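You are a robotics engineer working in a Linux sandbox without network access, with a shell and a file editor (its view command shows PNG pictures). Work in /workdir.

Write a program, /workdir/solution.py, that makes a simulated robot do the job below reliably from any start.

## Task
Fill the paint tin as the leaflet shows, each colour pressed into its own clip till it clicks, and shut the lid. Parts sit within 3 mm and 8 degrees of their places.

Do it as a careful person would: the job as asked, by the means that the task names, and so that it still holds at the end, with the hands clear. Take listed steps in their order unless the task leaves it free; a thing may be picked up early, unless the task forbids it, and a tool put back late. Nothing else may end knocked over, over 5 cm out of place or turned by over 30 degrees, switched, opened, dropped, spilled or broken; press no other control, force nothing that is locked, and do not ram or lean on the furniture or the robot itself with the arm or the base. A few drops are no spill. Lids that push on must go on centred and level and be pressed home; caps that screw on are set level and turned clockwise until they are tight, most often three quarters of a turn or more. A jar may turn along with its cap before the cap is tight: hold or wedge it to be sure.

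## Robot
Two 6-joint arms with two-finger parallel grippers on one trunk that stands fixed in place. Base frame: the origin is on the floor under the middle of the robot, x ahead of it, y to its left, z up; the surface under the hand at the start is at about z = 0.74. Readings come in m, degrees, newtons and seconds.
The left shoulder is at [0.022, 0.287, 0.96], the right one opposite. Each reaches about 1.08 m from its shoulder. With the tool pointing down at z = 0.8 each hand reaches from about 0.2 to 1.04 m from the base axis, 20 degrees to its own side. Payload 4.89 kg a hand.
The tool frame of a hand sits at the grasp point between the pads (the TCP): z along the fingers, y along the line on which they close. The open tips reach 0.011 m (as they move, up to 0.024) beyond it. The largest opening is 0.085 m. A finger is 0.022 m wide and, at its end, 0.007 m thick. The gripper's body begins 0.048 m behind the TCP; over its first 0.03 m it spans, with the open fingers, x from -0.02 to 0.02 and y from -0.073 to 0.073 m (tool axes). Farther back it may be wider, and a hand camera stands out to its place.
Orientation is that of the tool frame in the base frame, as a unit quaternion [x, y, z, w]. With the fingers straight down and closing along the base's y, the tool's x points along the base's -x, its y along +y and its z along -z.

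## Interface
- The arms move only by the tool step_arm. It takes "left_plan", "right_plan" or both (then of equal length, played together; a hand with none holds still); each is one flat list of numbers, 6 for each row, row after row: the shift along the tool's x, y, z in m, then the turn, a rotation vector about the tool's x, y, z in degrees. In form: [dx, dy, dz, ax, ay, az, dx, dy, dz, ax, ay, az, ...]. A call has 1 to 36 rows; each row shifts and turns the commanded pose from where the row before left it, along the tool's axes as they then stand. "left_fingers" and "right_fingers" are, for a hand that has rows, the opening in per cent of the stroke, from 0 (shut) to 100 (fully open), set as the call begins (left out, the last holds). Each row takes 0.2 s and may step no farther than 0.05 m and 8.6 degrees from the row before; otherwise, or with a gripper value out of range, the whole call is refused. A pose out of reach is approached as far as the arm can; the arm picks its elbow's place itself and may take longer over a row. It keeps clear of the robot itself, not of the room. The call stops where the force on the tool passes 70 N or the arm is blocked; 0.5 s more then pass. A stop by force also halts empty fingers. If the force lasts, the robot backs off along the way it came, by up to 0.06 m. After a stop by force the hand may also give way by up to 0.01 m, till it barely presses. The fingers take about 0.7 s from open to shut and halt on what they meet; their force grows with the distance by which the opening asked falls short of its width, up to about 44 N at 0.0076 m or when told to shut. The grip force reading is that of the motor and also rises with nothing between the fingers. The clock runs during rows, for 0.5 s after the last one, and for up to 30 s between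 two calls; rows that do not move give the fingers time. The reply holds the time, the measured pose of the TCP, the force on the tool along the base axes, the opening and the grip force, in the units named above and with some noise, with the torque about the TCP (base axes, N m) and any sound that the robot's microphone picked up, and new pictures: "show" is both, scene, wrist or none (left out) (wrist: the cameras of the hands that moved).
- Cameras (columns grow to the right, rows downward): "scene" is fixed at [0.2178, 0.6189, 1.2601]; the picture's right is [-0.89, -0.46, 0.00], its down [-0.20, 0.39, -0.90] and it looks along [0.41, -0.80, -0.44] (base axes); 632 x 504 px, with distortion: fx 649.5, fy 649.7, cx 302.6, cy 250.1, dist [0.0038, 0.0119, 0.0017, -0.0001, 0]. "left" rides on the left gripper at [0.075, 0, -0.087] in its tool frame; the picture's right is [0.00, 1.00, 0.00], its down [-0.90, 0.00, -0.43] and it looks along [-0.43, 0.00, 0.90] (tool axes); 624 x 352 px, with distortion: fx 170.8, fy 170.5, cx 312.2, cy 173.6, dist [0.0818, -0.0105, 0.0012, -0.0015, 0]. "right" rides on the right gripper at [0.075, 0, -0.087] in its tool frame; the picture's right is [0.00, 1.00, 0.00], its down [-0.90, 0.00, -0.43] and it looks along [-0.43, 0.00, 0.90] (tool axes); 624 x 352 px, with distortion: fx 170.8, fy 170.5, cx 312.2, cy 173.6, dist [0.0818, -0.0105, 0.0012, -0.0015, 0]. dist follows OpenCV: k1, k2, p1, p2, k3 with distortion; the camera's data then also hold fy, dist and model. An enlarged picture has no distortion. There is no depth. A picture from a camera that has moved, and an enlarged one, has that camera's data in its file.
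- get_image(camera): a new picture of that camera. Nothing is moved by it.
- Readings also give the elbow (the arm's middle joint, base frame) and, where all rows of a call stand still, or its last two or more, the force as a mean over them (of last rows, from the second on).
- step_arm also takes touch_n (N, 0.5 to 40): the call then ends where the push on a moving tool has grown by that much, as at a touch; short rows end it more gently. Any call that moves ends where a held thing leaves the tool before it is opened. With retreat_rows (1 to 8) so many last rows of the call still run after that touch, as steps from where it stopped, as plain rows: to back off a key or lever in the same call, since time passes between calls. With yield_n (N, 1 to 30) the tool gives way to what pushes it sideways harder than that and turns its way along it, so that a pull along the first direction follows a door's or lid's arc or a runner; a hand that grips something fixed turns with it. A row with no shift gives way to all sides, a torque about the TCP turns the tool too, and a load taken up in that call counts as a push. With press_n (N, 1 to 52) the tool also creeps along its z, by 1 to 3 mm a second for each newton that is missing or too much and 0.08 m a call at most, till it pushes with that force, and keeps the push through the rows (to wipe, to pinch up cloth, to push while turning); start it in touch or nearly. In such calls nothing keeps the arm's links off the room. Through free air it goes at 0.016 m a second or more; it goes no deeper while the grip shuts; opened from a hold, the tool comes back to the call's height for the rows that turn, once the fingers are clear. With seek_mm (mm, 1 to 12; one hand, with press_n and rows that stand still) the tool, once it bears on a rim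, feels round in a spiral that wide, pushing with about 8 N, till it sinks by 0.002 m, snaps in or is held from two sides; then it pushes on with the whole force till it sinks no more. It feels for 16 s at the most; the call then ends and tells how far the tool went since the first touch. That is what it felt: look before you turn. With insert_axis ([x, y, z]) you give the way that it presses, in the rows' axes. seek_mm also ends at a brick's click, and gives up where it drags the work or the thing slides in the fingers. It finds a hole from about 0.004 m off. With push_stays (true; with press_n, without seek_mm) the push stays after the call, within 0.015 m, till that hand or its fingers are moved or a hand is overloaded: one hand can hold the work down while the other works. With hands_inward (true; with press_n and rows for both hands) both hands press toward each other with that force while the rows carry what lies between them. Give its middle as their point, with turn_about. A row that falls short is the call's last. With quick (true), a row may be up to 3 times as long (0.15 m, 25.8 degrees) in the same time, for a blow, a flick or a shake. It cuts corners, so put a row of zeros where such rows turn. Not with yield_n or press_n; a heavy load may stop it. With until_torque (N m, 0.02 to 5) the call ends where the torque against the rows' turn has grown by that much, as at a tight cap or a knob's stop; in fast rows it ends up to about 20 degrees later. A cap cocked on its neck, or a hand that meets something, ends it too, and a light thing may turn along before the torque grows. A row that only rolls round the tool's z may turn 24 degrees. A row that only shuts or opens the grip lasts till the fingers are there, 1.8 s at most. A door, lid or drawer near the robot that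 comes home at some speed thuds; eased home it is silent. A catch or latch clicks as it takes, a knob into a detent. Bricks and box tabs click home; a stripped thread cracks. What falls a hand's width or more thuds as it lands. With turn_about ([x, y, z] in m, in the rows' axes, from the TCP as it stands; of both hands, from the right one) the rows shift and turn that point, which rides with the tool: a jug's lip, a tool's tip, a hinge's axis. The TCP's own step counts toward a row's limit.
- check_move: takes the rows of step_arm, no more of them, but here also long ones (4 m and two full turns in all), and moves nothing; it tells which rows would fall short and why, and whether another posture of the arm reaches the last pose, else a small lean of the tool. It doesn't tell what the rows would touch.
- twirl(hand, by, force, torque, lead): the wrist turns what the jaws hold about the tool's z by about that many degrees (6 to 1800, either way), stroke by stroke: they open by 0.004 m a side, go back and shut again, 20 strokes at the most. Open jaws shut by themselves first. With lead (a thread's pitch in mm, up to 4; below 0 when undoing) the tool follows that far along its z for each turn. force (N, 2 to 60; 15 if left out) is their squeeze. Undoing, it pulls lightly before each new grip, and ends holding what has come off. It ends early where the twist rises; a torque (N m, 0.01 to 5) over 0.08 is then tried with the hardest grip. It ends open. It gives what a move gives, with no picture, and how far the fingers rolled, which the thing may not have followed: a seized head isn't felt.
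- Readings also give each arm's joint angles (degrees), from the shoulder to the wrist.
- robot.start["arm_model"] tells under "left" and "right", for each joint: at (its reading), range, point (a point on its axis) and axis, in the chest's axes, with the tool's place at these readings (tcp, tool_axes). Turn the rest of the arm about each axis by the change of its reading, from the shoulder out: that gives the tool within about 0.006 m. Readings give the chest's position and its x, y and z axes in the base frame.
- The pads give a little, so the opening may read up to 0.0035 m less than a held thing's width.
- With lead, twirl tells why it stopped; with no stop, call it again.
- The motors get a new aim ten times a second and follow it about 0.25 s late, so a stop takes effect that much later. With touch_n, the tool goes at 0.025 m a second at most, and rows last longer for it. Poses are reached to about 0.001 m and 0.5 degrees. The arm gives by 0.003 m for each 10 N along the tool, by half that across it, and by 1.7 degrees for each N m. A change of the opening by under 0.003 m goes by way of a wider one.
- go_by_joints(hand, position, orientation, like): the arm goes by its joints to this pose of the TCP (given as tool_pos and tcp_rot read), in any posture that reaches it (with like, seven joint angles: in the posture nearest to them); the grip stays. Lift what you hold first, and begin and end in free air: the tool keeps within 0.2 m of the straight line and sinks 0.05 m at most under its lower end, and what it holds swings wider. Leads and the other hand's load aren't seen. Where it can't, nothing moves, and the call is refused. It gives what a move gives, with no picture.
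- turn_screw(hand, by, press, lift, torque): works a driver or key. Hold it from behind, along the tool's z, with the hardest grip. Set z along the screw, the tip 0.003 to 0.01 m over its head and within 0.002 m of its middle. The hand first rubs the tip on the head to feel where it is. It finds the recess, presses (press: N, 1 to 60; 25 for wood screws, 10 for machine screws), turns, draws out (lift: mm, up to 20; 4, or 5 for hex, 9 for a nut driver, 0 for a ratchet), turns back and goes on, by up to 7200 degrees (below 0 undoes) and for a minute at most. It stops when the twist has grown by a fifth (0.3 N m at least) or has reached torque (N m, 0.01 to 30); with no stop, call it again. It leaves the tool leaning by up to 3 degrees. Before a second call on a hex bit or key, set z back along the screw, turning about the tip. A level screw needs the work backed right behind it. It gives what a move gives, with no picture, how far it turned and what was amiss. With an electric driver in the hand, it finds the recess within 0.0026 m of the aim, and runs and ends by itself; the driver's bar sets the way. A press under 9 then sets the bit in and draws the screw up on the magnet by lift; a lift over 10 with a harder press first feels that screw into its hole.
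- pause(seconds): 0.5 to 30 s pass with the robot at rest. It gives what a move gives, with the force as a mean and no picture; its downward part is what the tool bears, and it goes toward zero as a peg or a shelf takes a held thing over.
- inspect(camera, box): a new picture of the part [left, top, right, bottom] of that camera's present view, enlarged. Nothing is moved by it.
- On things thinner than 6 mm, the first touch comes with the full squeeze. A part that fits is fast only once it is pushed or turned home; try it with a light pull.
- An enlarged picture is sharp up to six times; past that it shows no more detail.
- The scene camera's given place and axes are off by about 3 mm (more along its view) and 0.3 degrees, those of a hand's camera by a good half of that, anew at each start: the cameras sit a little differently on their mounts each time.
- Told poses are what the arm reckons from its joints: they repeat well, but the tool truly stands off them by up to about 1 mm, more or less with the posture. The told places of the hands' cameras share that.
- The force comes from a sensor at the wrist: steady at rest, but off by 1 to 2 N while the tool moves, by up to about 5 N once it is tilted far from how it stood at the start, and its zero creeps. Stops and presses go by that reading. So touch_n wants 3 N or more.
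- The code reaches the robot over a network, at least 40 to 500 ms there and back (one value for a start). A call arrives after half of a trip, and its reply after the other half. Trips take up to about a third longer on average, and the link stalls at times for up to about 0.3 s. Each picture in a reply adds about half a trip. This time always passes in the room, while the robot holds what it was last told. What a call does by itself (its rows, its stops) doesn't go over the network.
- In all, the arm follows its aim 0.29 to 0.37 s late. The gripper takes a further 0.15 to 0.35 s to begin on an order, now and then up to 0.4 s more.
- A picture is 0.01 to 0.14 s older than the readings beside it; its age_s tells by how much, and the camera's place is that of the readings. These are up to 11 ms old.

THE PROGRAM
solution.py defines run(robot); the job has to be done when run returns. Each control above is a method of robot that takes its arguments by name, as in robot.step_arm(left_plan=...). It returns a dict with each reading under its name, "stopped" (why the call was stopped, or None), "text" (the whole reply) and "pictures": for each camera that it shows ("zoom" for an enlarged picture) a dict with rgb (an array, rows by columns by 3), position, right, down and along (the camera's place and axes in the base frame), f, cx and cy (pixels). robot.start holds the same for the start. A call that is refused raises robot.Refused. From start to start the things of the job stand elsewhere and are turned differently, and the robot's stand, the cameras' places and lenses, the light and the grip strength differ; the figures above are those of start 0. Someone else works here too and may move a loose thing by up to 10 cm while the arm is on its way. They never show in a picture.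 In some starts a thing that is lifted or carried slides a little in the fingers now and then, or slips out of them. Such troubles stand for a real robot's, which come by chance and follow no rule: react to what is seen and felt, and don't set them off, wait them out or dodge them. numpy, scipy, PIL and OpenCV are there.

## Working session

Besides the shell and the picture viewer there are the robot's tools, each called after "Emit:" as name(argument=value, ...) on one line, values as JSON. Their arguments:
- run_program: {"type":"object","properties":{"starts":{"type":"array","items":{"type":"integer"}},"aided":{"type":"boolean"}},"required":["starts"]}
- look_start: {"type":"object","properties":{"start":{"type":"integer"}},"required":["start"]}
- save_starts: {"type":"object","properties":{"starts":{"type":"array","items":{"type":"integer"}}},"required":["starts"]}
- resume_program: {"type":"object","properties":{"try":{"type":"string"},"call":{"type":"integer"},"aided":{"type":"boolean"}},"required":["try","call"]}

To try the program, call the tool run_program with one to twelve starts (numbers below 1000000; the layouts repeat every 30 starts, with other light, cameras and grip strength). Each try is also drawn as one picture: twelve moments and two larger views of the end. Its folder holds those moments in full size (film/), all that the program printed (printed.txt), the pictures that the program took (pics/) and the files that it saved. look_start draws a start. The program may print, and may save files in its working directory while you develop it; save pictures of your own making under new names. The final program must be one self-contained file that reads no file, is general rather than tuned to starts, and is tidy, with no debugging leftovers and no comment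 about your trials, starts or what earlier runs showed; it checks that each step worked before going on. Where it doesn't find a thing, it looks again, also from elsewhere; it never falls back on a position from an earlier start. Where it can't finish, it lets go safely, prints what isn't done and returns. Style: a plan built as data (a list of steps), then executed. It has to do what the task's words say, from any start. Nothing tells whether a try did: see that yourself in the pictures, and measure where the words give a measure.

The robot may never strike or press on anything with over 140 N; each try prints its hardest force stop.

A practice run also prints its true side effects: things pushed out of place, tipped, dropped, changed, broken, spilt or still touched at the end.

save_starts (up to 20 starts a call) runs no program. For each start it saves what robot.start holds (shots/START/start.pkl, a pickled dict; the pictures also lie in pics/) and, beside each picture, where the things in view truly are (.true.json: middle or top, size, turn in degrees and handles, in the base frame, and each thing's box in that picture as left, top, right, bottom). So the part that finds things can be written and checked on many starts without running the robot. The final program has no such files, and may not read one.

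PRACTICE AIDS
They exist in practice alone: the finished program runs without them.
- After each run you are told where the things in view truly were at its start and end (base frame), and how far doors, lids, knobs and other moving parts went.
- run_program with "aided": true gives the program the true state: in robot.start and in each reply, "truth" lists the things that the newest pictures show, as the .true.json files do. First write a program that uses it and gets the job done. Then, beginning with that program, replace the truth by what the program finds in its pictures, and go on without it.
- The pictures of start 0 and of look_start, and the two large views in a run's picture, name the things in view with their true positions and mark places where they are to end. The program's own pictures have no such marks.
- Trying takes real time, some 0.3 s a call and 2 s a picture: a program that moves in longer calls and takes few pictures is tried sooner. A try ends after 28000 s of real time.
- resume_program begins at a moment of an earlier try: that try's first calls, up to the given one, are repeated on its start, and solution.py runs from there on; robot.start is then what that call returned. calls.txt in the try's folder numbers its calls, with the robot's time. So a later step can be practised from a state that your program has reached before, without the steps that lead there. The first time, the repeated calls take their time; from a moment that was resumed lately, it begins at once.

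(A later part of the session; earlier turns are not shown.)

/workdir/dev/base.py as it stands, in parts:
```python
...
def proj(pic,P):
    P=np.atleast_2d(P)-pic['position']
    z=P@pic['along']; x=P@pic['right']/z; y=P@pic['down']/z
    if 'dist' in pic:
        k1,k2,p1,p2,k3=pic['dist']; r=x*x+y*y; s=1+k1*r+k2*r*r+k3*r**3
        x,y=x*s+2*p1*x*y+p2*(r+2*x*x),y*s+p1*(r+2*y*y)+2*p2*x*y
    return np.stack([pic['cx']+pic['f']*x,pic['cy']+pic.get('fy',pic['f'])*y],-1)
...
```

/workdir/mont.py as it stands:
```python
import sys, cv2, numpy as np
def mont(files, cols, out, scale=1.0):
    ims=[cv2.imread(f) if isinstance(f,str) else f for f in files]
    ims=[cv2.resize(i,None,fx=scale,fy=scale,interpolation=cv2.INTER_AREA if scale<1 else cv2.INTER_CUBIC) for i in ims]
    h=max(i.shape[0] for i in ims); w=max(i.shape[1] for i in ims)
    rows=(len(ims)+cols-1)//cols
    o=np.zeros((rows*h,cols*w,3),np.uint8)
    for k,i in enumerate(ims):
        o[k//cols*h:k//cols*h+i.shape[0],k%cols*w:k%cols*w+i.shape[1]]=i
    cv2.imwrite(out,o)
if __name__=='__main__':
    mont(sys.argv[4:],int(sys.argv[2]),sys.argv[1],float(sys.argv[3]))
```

View /workdir/v/a.png

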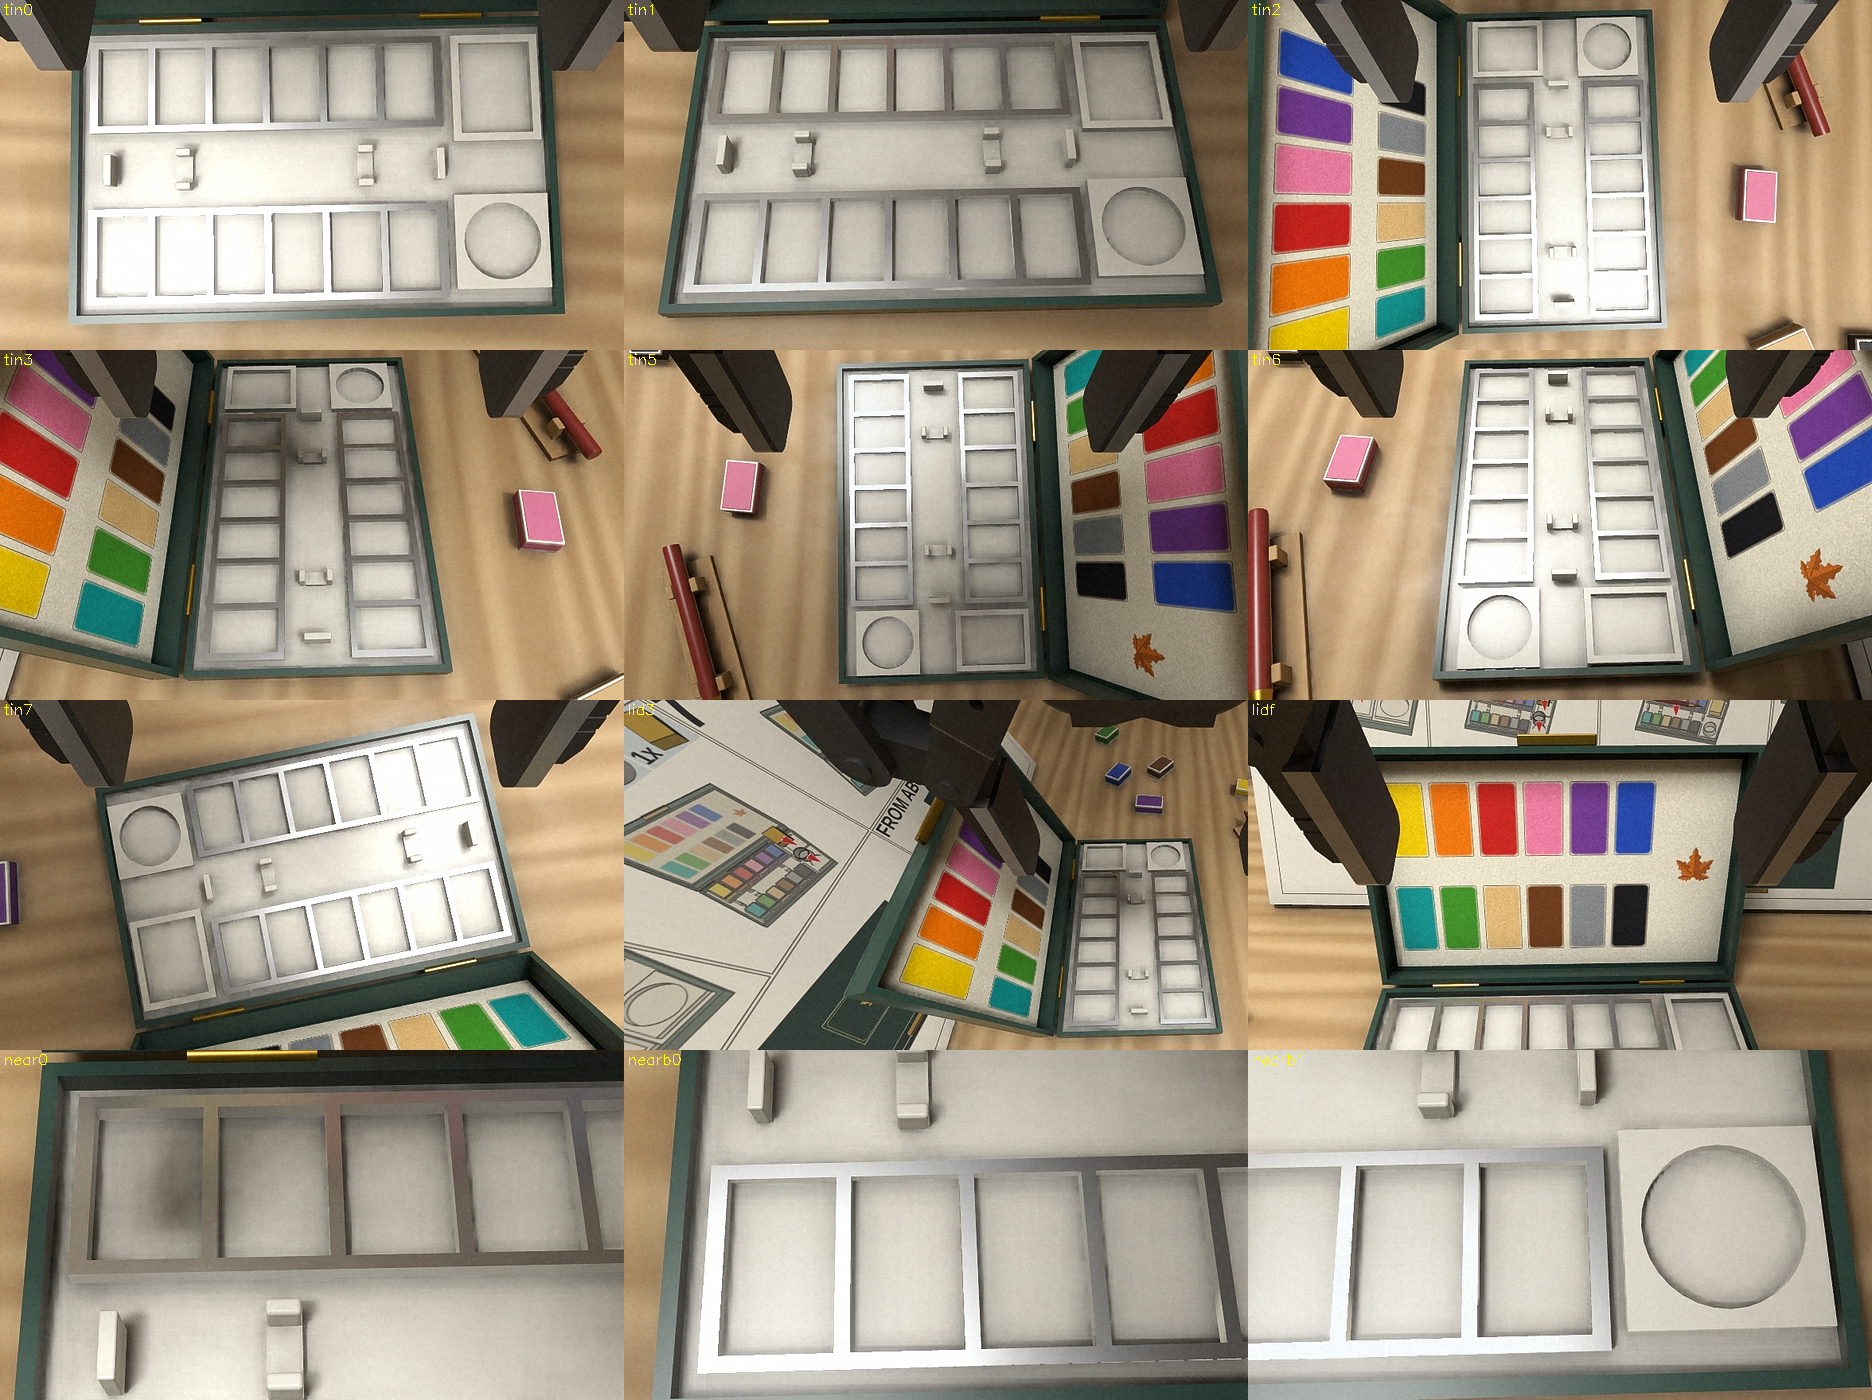

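View /workdir/v/b.png

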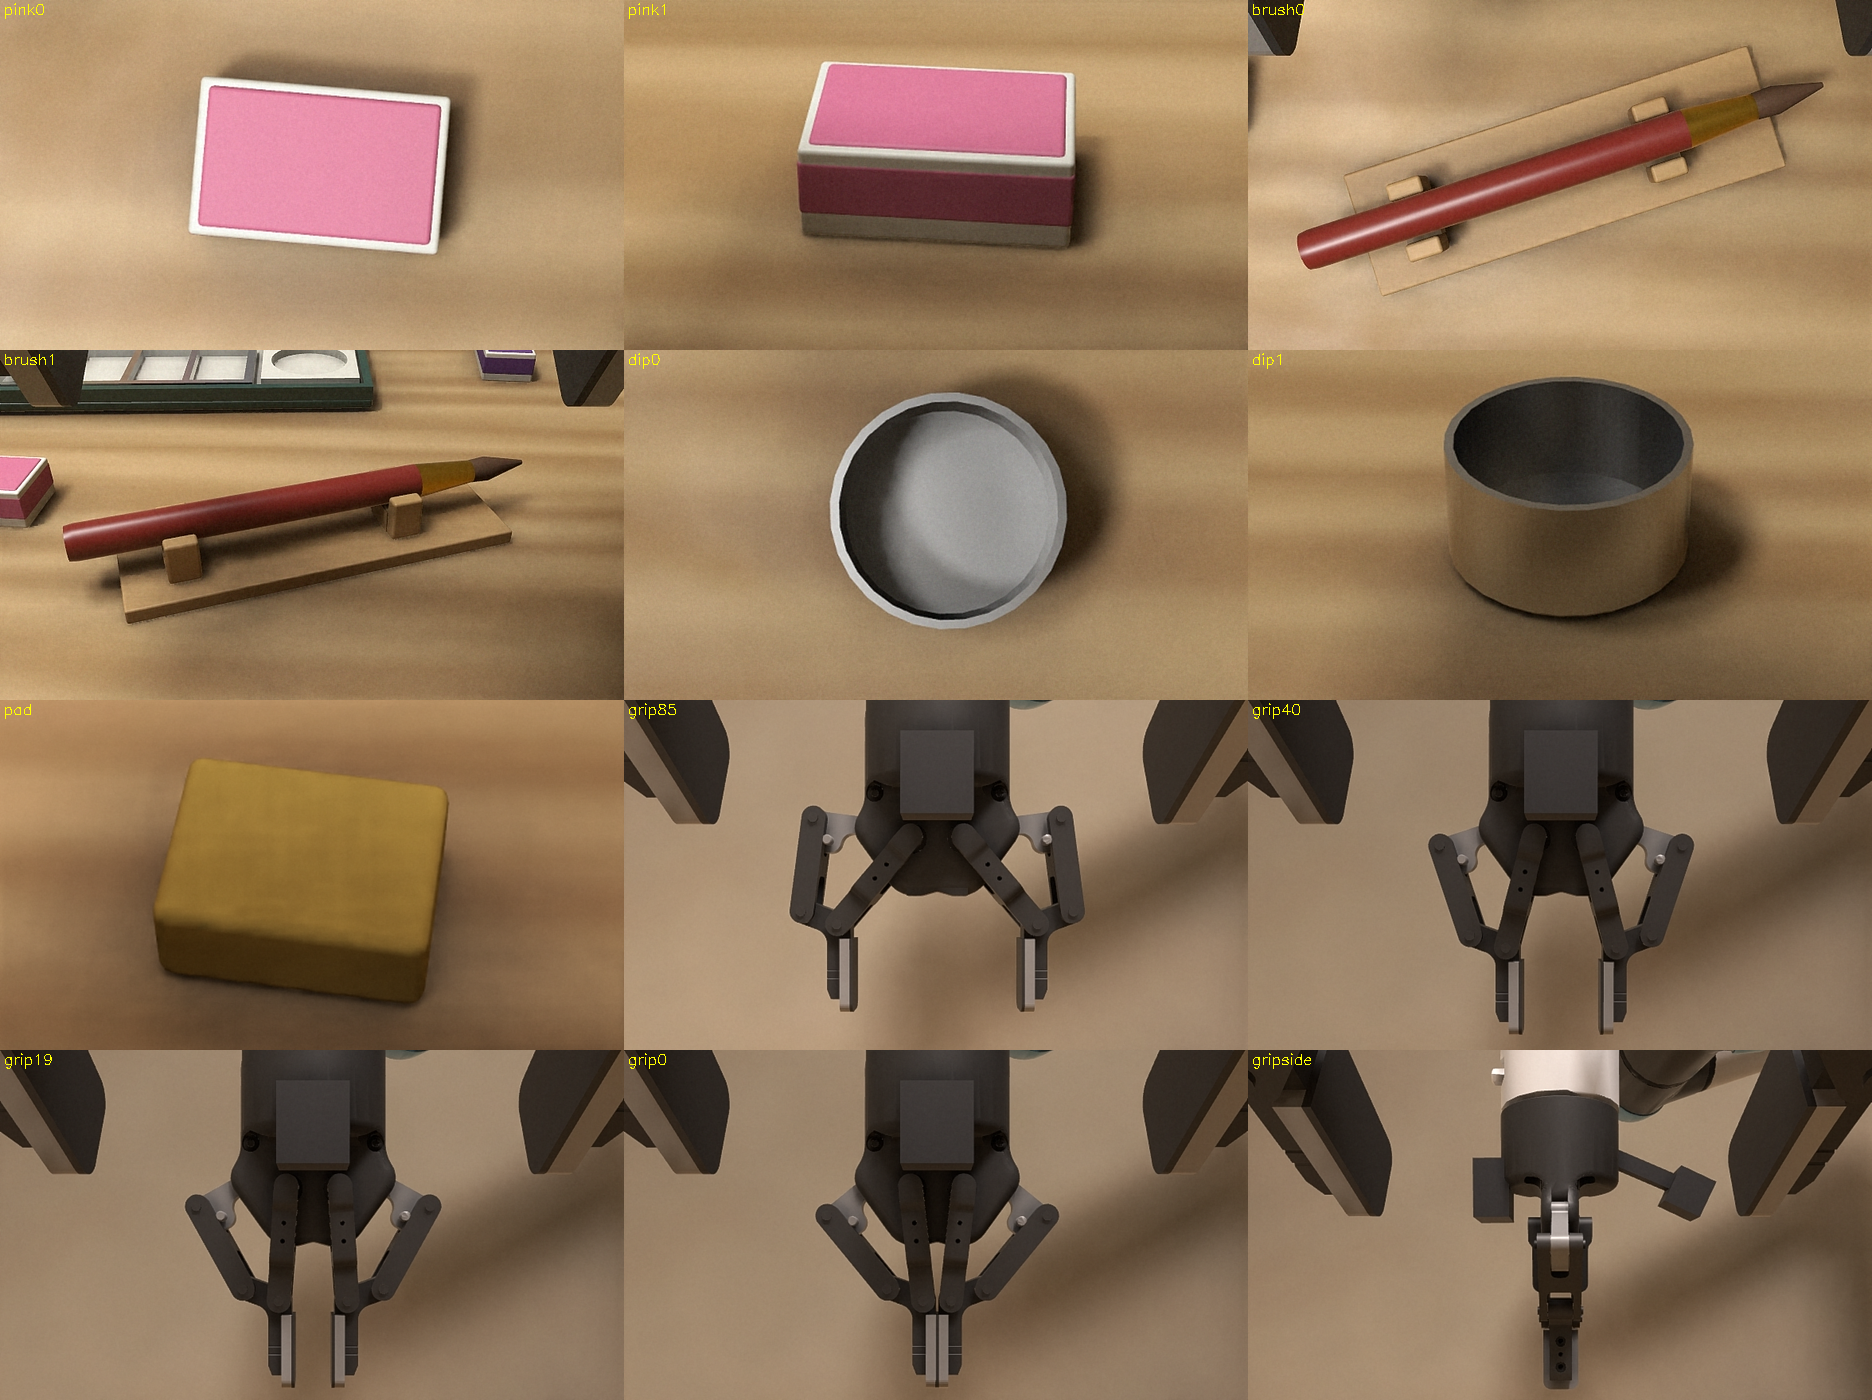

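```bash
cd /workdir; cat > dev/m.py <<'E'
import sys; sys.path.insert(0,'/workdir'); sys.path.insert(0,'/workdir/dev')
from base import *
from mont import mont
import glob
def L(run,n): return pickle.load(open(sorted(glob.glob('/workdir/runs/%s*'%run))[-1]+'/'+n+'.pkl','rb'))
def rect(pic,O,ex,ey,xr,yr,s,grid=10):
    xs=np.arange(xr[0],xr[1],1/s); ys=np.arange(yr[1],yr[0],-1/s)
    X,Y=np.meshgrid(xs,ys)
    P=np.array(O)+(X.reshape(-1,1)*np.array(ex)+Y.reshape(-1,1)*np.array(ey))/1000
    uv=proj(pic,P).reshape(*X.shape,2).astype(np.float32)
    im=cv2.remap(np.ascontiguousarray(pic['rgb'][:,:,::-1]),uv[...,0],uv[...,1],cv2.INTER_CUBIC)
    if grid:
        o=im.copy()
        for x in range(int(np.ceil(xr[0]/grid))*grid,xr[1],grid):
            u=int(round((x-xr[0])*s)); cv2.line(o,(u,0),(u,9999),(255,0,0),1); cv2.putText(im,str(x),(u,12),0,0.4,(0,255,255),1);cv2.putText(o,str(x),(u,12),0,0.4,(0,255,255),1)
        for y in range(int(np.ceil(yr[0]/grid))*grid,yr[1],grid):
            v=int(round((yr[1]-y)*s)); cv2.line(o,(0,v),(9999,v),(255,0,0),1); cv2.putText(im,str(y),(0,v),0,0.4,(0,255,255),1); cv2.putText(o,str(y),(0,v),0,0.4,(0,255,255),1)
        im=cv2.addWeighted(im,.7,o,.3,0)
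    return im
E
python3 - <<'E'
from dev.m import *
a=np.radians(-88.6); ex=[np.cos(a),np.sin(a),0]; ey=[-np.sin(a),np.cos(a),0]
i1=rect(L('004','tin4'),[0.765,-0.085,0.748],ex,ey,(-100,100),(-65,65),6)
p=L('004','grip19'); O=p['st']['right_tool_pos']
i2=rect(p,O,[1,0,0],[0,0,1],(-80,80),(-30,130),4)
i3=rect(L('004','gripside'),O,[1,0,0],[0,0,1],(-110,80),(-30,170),3)
o=np.zeros((780+640,1210,3),np.uint8); o[:780,:1200]=i1; o[780:,:640]=i2; o[780:1380,640:]=i3
cv2.imwrite('v/a.png',o)
E
```

```text
(no output)
```

View /workdir/v/a.png

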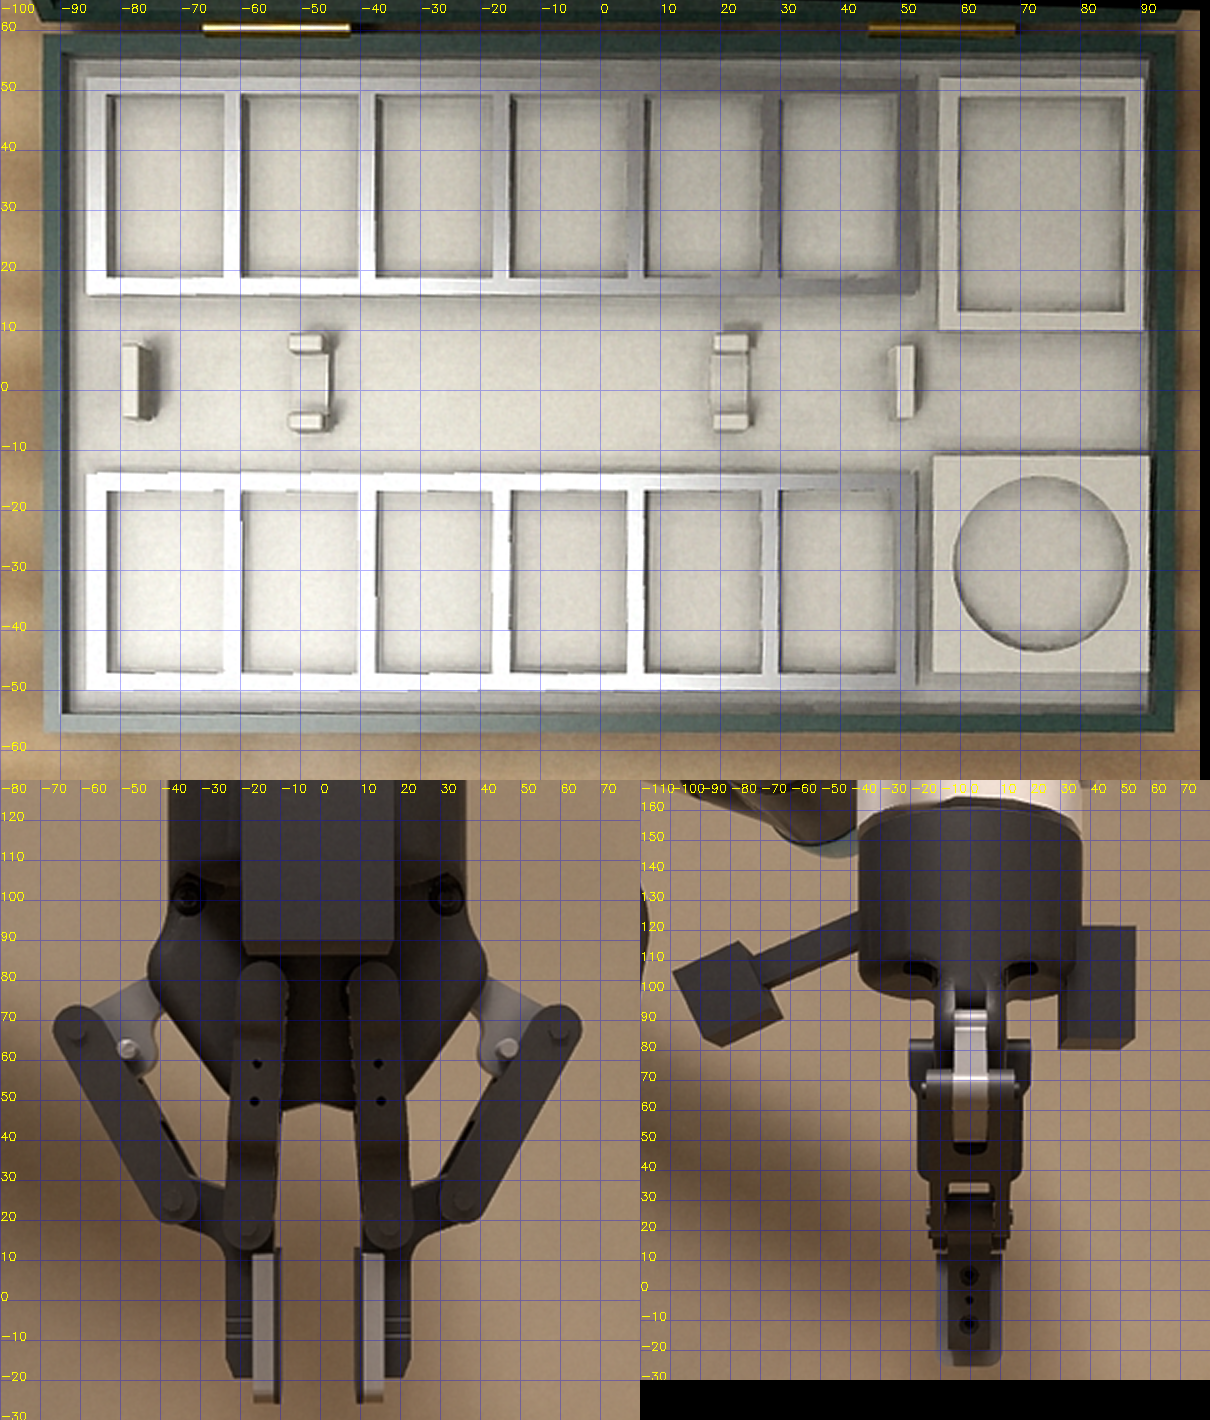

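```bash
cd /workdir; cat > dev/geo.py <<'E'
from dev.m import *
from scipy.optimize import least_squares
from scipy.ndimage import map_coordinates, gaussian_filter1d
names=['tin%d'%i for i in range(8)]+['near0','near1','nearb0','nearb1']
pics=[L('004',n) for n in names]
G=dict(zr=8,zf=7,zp=7,zd=7,ox=94,oy=58,ix=91,iy=55,x0=-74,pitch=22.4,sw=9.8,sl=15.3,ry=33,fy=18.3,px=72,py=30,pw=14,pl=18,pW=17,pL=21,dx=72,dy=-30,dr=14.6,dW=18,fx0=-87,fx1=51)
keys=list(G)
def box(cx,cy,w,l,z,sg,sides='xy',st=4):
    o=[]
    for s in(-1,1):
        if 'x' in sides:
            for t in np.linspace(-1,1,st+2)[1:-1]: o.append([cx+s*w,cy+t*l,z,sg*s,0,0])
        if 'y' in sides:
            for t in np.linspace(-1,1,st+2)[1:-1]: o.append([cx+t*w,cy+s*l,z,0,sg*s,0])
    return o
def model(g):
    o=box(0,0,g['ox'],g['oy'],g['zr'],1,st=20)+box(0,0,g['ix'],g['iy'],g['zr'],-1,st=20)
    for r in(-1,1):
        for i in range(6): o+=box(g['x0']+i*g['pitch'],r*g['ry'],g['sw'],g['sl'],g['zf'],-1)
        o+=box((g['fx0']+g['fx1'])/2,r*g['ry'],(g['fx1']-g['fx0'])/2,g['fy'],g['zf'],1,st=10)
    o+=box(g['px'],g['py'],g['pw'],g['pl'],g['zp'],-1)+box(g['px'],g['py'],g['pW'],g['pL'],g['zp'],1)+box(g['dx'],g['dy'],g['dW'],g['dW'],g['zd'],1)
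    for a in np.arange(0,6.28,.25): o.append([g['dx']+g['dr']*np.cos(a),g['dy']+g['dr']*np.sin(a),g['zd'],-np.cos(a),-np.sin(a),0])
    return np.array(o)
def world(m,v):
    R=Rot.from_euler('z',-88.6,degrees=True)*Rot.from_rotvec(np.radians(v[3:]))
    return R.apply(m[:,:3])/1000+[0.7662,-0.0865,0.74]+v[:3]/1000,R.apply(m[:,3:])
V=np.zeros((len(pics),6)); g=np.array([G[k] for k in keys],float)
for it,rng in enumerate([3,2.5,2,1.5,1,1,.7,.5,.5]):
    m=model(dict(zip(keys,g))); obs=[]
    for p,v in zip(pics,V):
        P,N=world(m,v); T=np.cross([0,0,1],N)
        view=p['position']-P; view/=np.linalg.norm(view,axis=1)[:,None]
        ok=(view*N).sum(1)<-0.03
        d=np.arange(-rng-.3,rng+.31,.05)/1000
        Q=P[:,None,None]+N[:,None,None]*d[None,:,None,None]+T[:,None,None]*np.linspace(-.002,.002,9)[None,None,:,None]
        uv=proj(p,Q.reshape(-1,3)).reshape(len(P),-1,2).astype(np.float32)
        ok&=(uv.min((1,2))>1)&(uv[...,0].max(1)<622)&(uv[...,1].max(1)<348)
        pr=cv2.remap(p['rgb'].astype(np.float32),uv[...,0],uv[...,1],cv2.INTER_CUBIC).reshape(len(P),len(d),9,3).mean(2)
        gr=np.linalg.norm(gaussian_filter1d(pr,3,axis=1,order=1),axis=2)
        k=gr.argmax(1); ok&=(k>5)&(k<len(d)-6)&(gr.max(1)>1)
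        a=proj(p,P+N*d[k][:,None]); t=proj(p,P+T*.001)-proj(p,P); n=np.stack([-t[:,1],t[:,0]],1); n/=np.linalg.norm(n,axis=1)[:,None]
        obs.append((ok,a[ok],n[ok]))
    g0=np.array([G[k] for k in keys],float)
    w=np.array([300 if (k in('ox','zr') or it<4) else .3 for k in keys])
    def res(x):
        m=model(dict(zip(keys,x[:len(g)]))); r=[(x[:len(g)]-g0)*w]
        for p,v,(ok,a,n) in zip(pics,x[len(g):].reshape(-1,6),obs):
            r+= [((proj(p,world(m[ok],v)[0])-a)*n).sum(1),v*([.1,.1,.3,3,3,.3] if it>3 else [.1,.1,1,30,30,3])]
        return np.concatenate(r)
    s=least_squares(res,np.r_[g,V.ravel()],loss='soft_l1' if it<5 else 'cauchy',f_scale=.4,max_nfev=15); g=s.x[:len(g)]; V=s.x[len(g):].reshape(-1,6)
print(np.median(abs(s.fun)),{k:round(float(x),2) for k,x in zip(keys,g)})
np.set_printoptions(precision=2,suppress=True); print(V)
pickle.dump(V,open('dev/V.pkl','wb'))
E
python3 -m dev.geo
```

```text
0.1538110869499975 {'zr': 8.0, 'zf': 7.07, 'zp': 7.19, 'zd': 7.65, 'ox': 94.0, 'oy': 57.42, 'ix': 90.27, 'iy': 56.21, 'x0': -73.65, 'pitch': 22.21, 'sw': 9.77, 'sl': 16.54, 'ry': 33.11, 'fy': 17.36, 'px': 71.48, 'py': 30.52, 'pw': 13.95, 'pl': 19.69, 'pW': 17.41, 'pL': 19.81, 'dx': 71.49, 'dy': -31.77, 'dr': 14.76, 'dW': 18.3, 'fx0': -86.66, 'fx1': 50.46}
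[[ 1.64 -1.29 -2.78  0.4  -0.19 -0.08]
 [ 0.42 -0.01  2.31 -0.86  0.19  0.08]
 [-1.19 -1.67 -3.32  0.13 -0.48 -0.02]
 [-2.5   1.17  3.76 -0.01  0.5  -0.04]
 [ 1.84 -1.39 -3.77  0.43 -0.04 -0.04]
 [ 1.42  1.47 -3.02  0.05 -0.05 -0.02]
 [ 2.54 -1.57  3.73 -0.04 -0.28  0.11]
 [-1.18  1.22 -2.86 -0.06 -0.33 -0.  ]
 [ 1.4   2.04  0.1  -0.    0.05 -0.06]
 [ 1.72 -0.65 -0.28 -0.03 -0.03 -0.03]
 [ 1.34 -2.05 -2.85  0.08  0.   -0.02]
 [ 1.02 -0.26  2.87  0.66  1.72  0.21]]
```

```bash
cd /workdir; python3 - <<'E'
s=open('dev/geo.py').read()
s=s.replace("enumerate([3,2.5,2,1.5,1,1,.7,.5,.5])","enumerate([5,1.2,1,1,1,.8,.7,.5,.5])")
s=s.replace("        k=gr.argmax(1);","""        if it==0:
            sh=np.array([[a,b,0] for a in np.arange(-4,4,.2) for b in np.arange(-4,4,.2)])
            idx=np.clip(np.round((sh@N.T/1000-d[0])/.00005).astype(int),0,len(d)-1)
            v[:3]+=sh[(np.sqrt(gr)[np.arange(len(P)),idx]*ok).sum(1).argmax()]; continue
        k=gr.argmax(1);""")
s=s.replace("    g0=np.array","    if it==0: print(V[:,:2].round(1).tolist()); continue\n    g0=np.array")
open('dev/geo.py','w').write(s)
E
python3 -m dev.geo
```

```text
[[-0.2, -2.4], [0.2, -2.4], [-2.6, -2.8], [-2.6, -0.6], [0.0, -2.6], [0.0, -0.2], [2.2, -2.0], [0.4, -0.2], [0.4, 2.0], [-2.2, -0.2], [-0.2, -3.0], [-0.2, -0.2]]
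0.15994140853716998 {'zr': 8.0, 'zf': 7.6, 'zp': 6.89, 'zd': 6.28, 'ox': 94.0, 'oy': 58.54, 'ix': 92.5, 'iy': 55.08, 'x0': -74.65, 'pitch': 22.43, 'sw': 10.68, 'sl': 15.42, 'ry': 33.2, 'fy': 18.25, 'px': 73.04, 'py': 30.4, 'pw': 14.97, 'pl': 18.2, 'pW': 15.98, 'pL': 21.18, 'dx': 72.04, 'dy': -30.26, 'dr': 14.46, 'dW': 18.25, 'fx0': -86.6, 'fx1': 52.15}
[[ 0.04 -2.13 -1.09  0.24  0.18 -0.02]
 [ 0.48 -2.04 -0.36  0.41 -0.04 -0.01]
 [-2.63 -2.33 -1.44  0.05  0.03 -0.02]
 [-2.51 -2.01 -0.36  0.01 -0.15 -0.  ]
 [ 0.21 -2.17 -1.74  0.26  0.28  0.02]
 [-0.03  0.28 -0.96 -0.01  0.19 -0.01]
 [ 2.23  0.51 -2.52 -0.13 -0.38  0.12]
 [ 0.69  0.08  0.06  0.49 -0.21 -0.11]
 [-0.98  1.15  1.97 -0.32  0.53  0.21]
 [-3.63 -0.01  2.17 -0.88 -0.11 -0.15]
 [ 0.23 -2.65 -0.74  0.5   0.06 -0.04]
 [-0.02  0.08  0.87 -0.06 -0.65 -0.07]]
```

```bash
cd /workdir; sed -i 's/ok=(view\*N).sum(1)<-0.03/ok=(view*N).sum(1)<(-0.03 if it else 2)/' dev/geo.py; python3 -m dev.geo
```

```text
[[-0.2, -0.2], [0.2, -0.4], [-3.0, 0.0], [-2.8, -0.4], [0.0, 0.2], [-0.2, 2.6], [-0.8, 3.0], [-2.4, 2.8], [-2.4, 3.2], [0.6, -0.2], [-0.2, 0.0], [0.0, -0.2]]
0.10109041550697498 {'zr': 8.0, 'zf': 7.0, 'zp': 7.15, 'zd': 7.08, 'ox': 94.0, 'oy': 58.01, 'ix': 90.87, 'iy': 54.89, 'x0': -74.0, 'pitch': 22.4, 'sw': 9.84, 'sl': 15.32, 'ry': 32.98, 'fy': 18.09, 'px': 71.95, 'py': 29.97, 'pw': 13.96, 'pl': 17.96, 'pW': 17.05, 'pL': 21.02, 'dx': 71.96, 'dy': -29.96, 'dr': 14.63, 'dW': 18.03, 'fx0': -87.07, 'fx1': 51.02}
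[[-0.22  0.12  1.35  0.08  0.07 -0.05]
 [-0.33  0.14  1.62  0.19  0.06  0.01]
 [-2.65  0.16  1.1   0.03 -0.15 -0.01]
 [-2.54 -0.04  1.53  0.01 -0.11  0.01]
 [-0.11  0.09  1.15  0.09  0.04 -0.01]
 [-0.1   2.47  1.15 -0.15  0.13 -0.  ]
 [-0.46  2.53  1.94 -0.07  0.1   0.01]
 [-2.31  2.58  1.46 -0.2  -0.09  0.  ]
 [-1.95  1.73 -0.65  0.52 -0.   -0.06]
 [-0.27 -0.07  1.55  0.06  0.02 -0.02]
 [-0.3  -0.3   1.34  0.04  0.13 -0.  ]
 [-0.33 -0.04  1.26 -0.01 -0.04 -0.  ]]
```

```bash
cd /workdir; cat > dev/lid.py <<'E'
from dev.m import *
import json
def draw(p,c,yaw,ang,hy=58.8,hz=9,dep=14,sc=1.5):
    im=cv2.resize(np.ascontiguousarray(p['rgb'][:,:,::-1]),None,fx=sc,fy=sc,interpolation=cv2.INTER_CUBIC)
    im=(255*(im/255)**.6).astype(np.uint8)
    R=Rot.from_euler('z',yaw,degrees=True); Rl=Rot.from_euler('x',-ang,degrees=True)
    h=np.array([0,hy,hz])
    for z,col in((9,(0,0,255)),(9+dep,(255,255,0))):
        pts=np.array([[-94,58,z],[-94,-58,z],[94,-58,z],[94,58,z],[-94,58,z]],float)
        pts=np.concatenate([np.linspace(a,b,12) for a,b in zip(pts[:-1],pts[1:])])
        uv=(proj(p,R.apply(Rl.apply(pts-h)+h)/1000+c)+.5)*sc-.5
        for q in uv: cv2.circle(im,(int(round(q[0])),int(round(q[1]))),1,col,-1)
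    return im
c0=np.array([0.7662,-0.0865,0.7403])
ims=[draw(L('004','lid3'),c0+[-.0025,0,0],-88.6,110),draw(L('004','lid6'),c0+[-.0002,.0025,0],-88.6,110)]
mont(ims,2,'v/a.png')
ims=[]
for s in (3,4,18,28,20,23,12,26):
    p=pickle.load(open(f'shots/{s}/start.pkl','rb'))['pictures']['scene']
    t=[t for t in json.load(open(f'shots/{s}/pics/000_scene.true.json'))['things'] if t['name']=='paint tin'][0]
    c=np.array(t['centre'])-[0,0,.007]
    im=draw(p,c,t['yaw'],110,sc=2.2); u,v=(proj(p,c+[0,0,.05])[0]*2.2).astype(int); ims.append(im[max(0,v-170):v+170,max(0,u-234):u+234])
mont(ims,4,'v/b.png'); a=cv2.imread('v/a.png'); b=cv2.imread('v/b.png'); cv2.imwrite('v/a.png',np.vstack([a,b]))
E
python3 -m dev.lid
```

```text
(no output)
```

View /workdir/v/a.png

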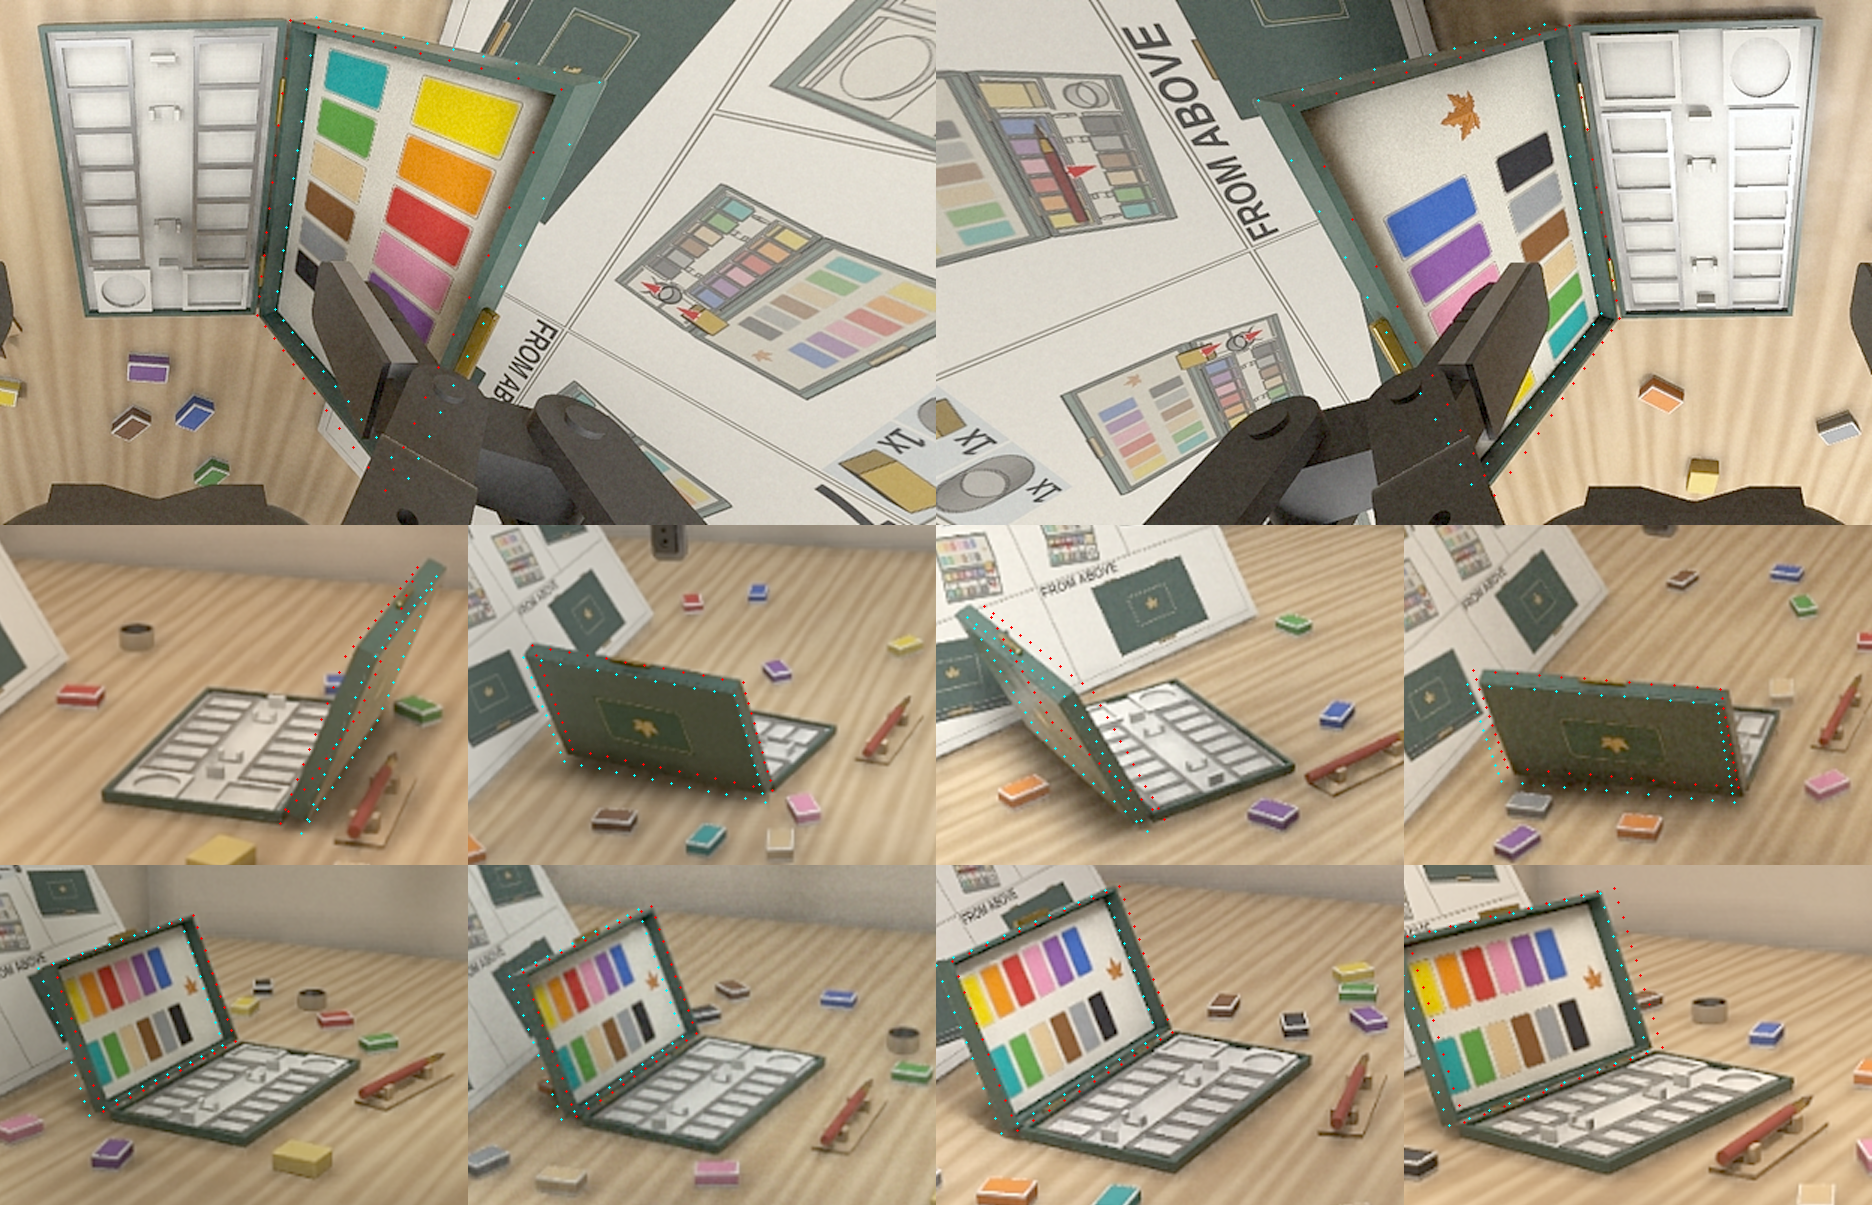

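```bash
cd /workdir; python3 - <<'E'
from dev.m import *
c0=np.array([0.7662,-0.0865,0.7403]); R=Rot.from_euler('z',-88.65,degrees=True)
ex,ey,ez=R.as_matrix().T
i1=rect(L('004','lid3'),c0+[-.0025,0,0]-ex*.094,ey,ez,(40,130),(-5,130),5)
i2=rect(L('004','lid6'),c0+[-.0002,.0025,0]+ex*.094,ey,ez,(40,130),(-5,130),5)
a=np.radians(112); up=-np.cos(a)*ey+np.sin(a)*ez; back=np.sin(a)*ey+np.cos(a)*ez
i3=rect(L('004','lidf'),c0+ey*.0588+ez*.009+back*.0115,ex,up,(-100,100),(-5,130),5)
o=np.hstack([i1,i2,i3]); cv2.imwrite('v/a.png',(255*(o/255)**.6).astype(np.uint8))
E
```

```text
(no output)
```

View /workdir/v/a.png

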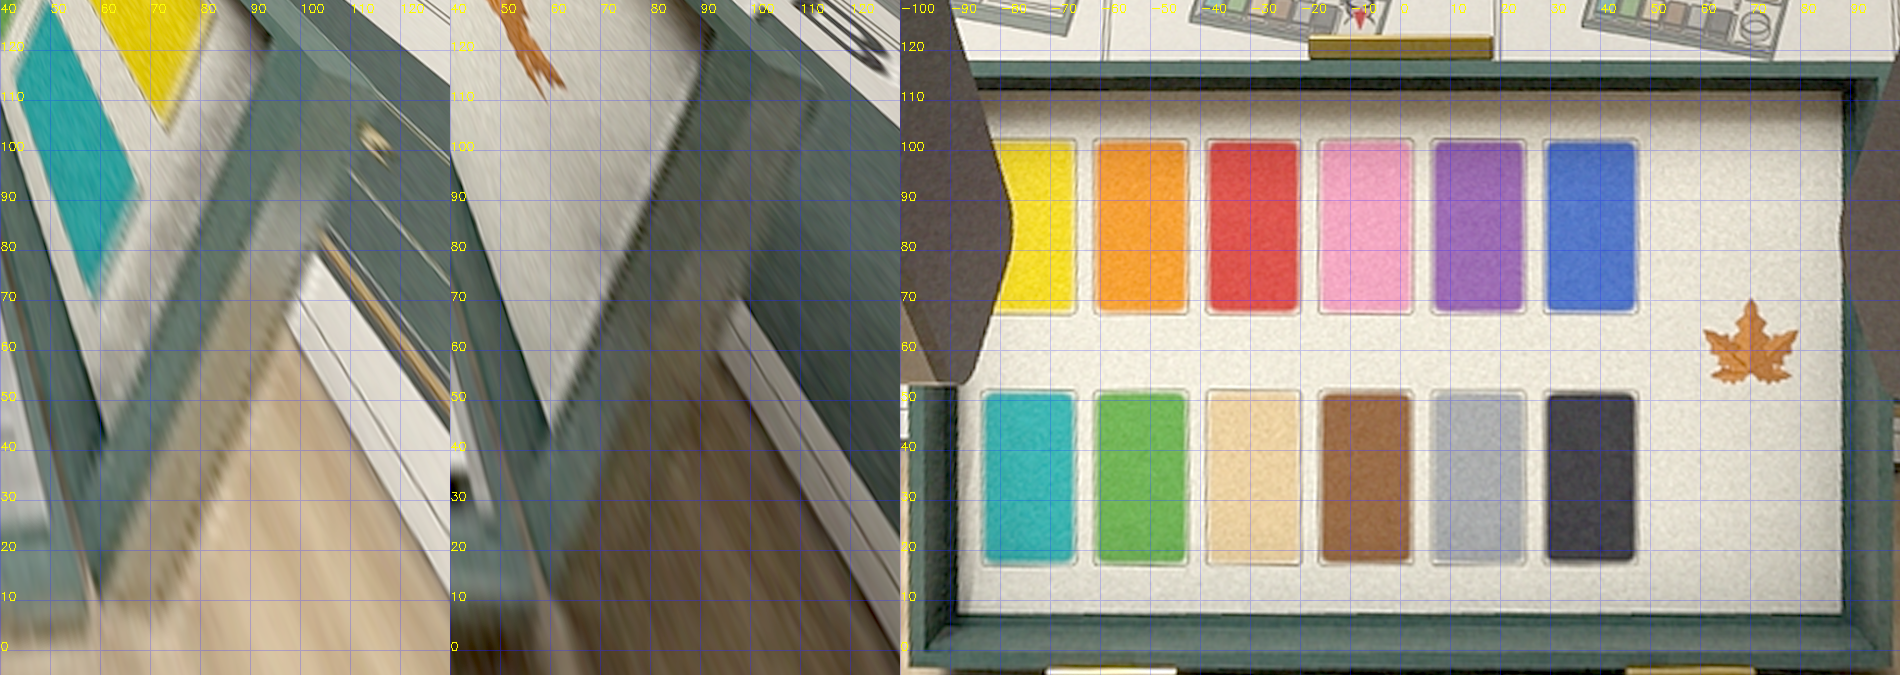

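```bash
cd /workdir; python3 - <<'E'
from dev.m import *
def fix(p):
    p=dict(p); R=Rot.from_quat(p['st']['right_tcp_rot']); p['position']=p['position']+R.apply([.0011,.0012,.0004]); return p
def ax(a): return Rot.from_euler('z',a,degrees=True).as_matrix().T
ex,ey,ez=ax(-4.8)
i1=rect(fix(L('004','pink0')),[.649,-.067,.752],-ey,ex,(-18,18),(-12,12),16,2)
i2=rect(fix(L('004','pink1')),np.array([.649,-.067,.74])-ex*.0095,-ey,ez,(-18,18),(-4,20),16,2)
i3=rect(fix(L('004','dip0')),[.559,-.358,.755],-ey,ex,(-18,18),(-16,16),12,2)
ex,ey,ez=(Rot.from_euler('z',-72,degrees=True)*Rot.from_euler('y',-0,degrees=True)).as_matrix().T
i4=rect(fix(L('004','brush0')),[.631,-.16,.754],ex,ey,(-70,70),(-20,20),6,5)
i5=rect(fix(L('004','brush1')),[.631,-.16,.74],ex,ez,(-70,70),(-10,30),6,5)
mont([i1,i2,i3],3,'v/a.png'); mont([i4,i5],2,'v/b.png'); mont(['v/a.png','v/b.png'],1,'v/a.png')
E
```

```text
(no output)
```

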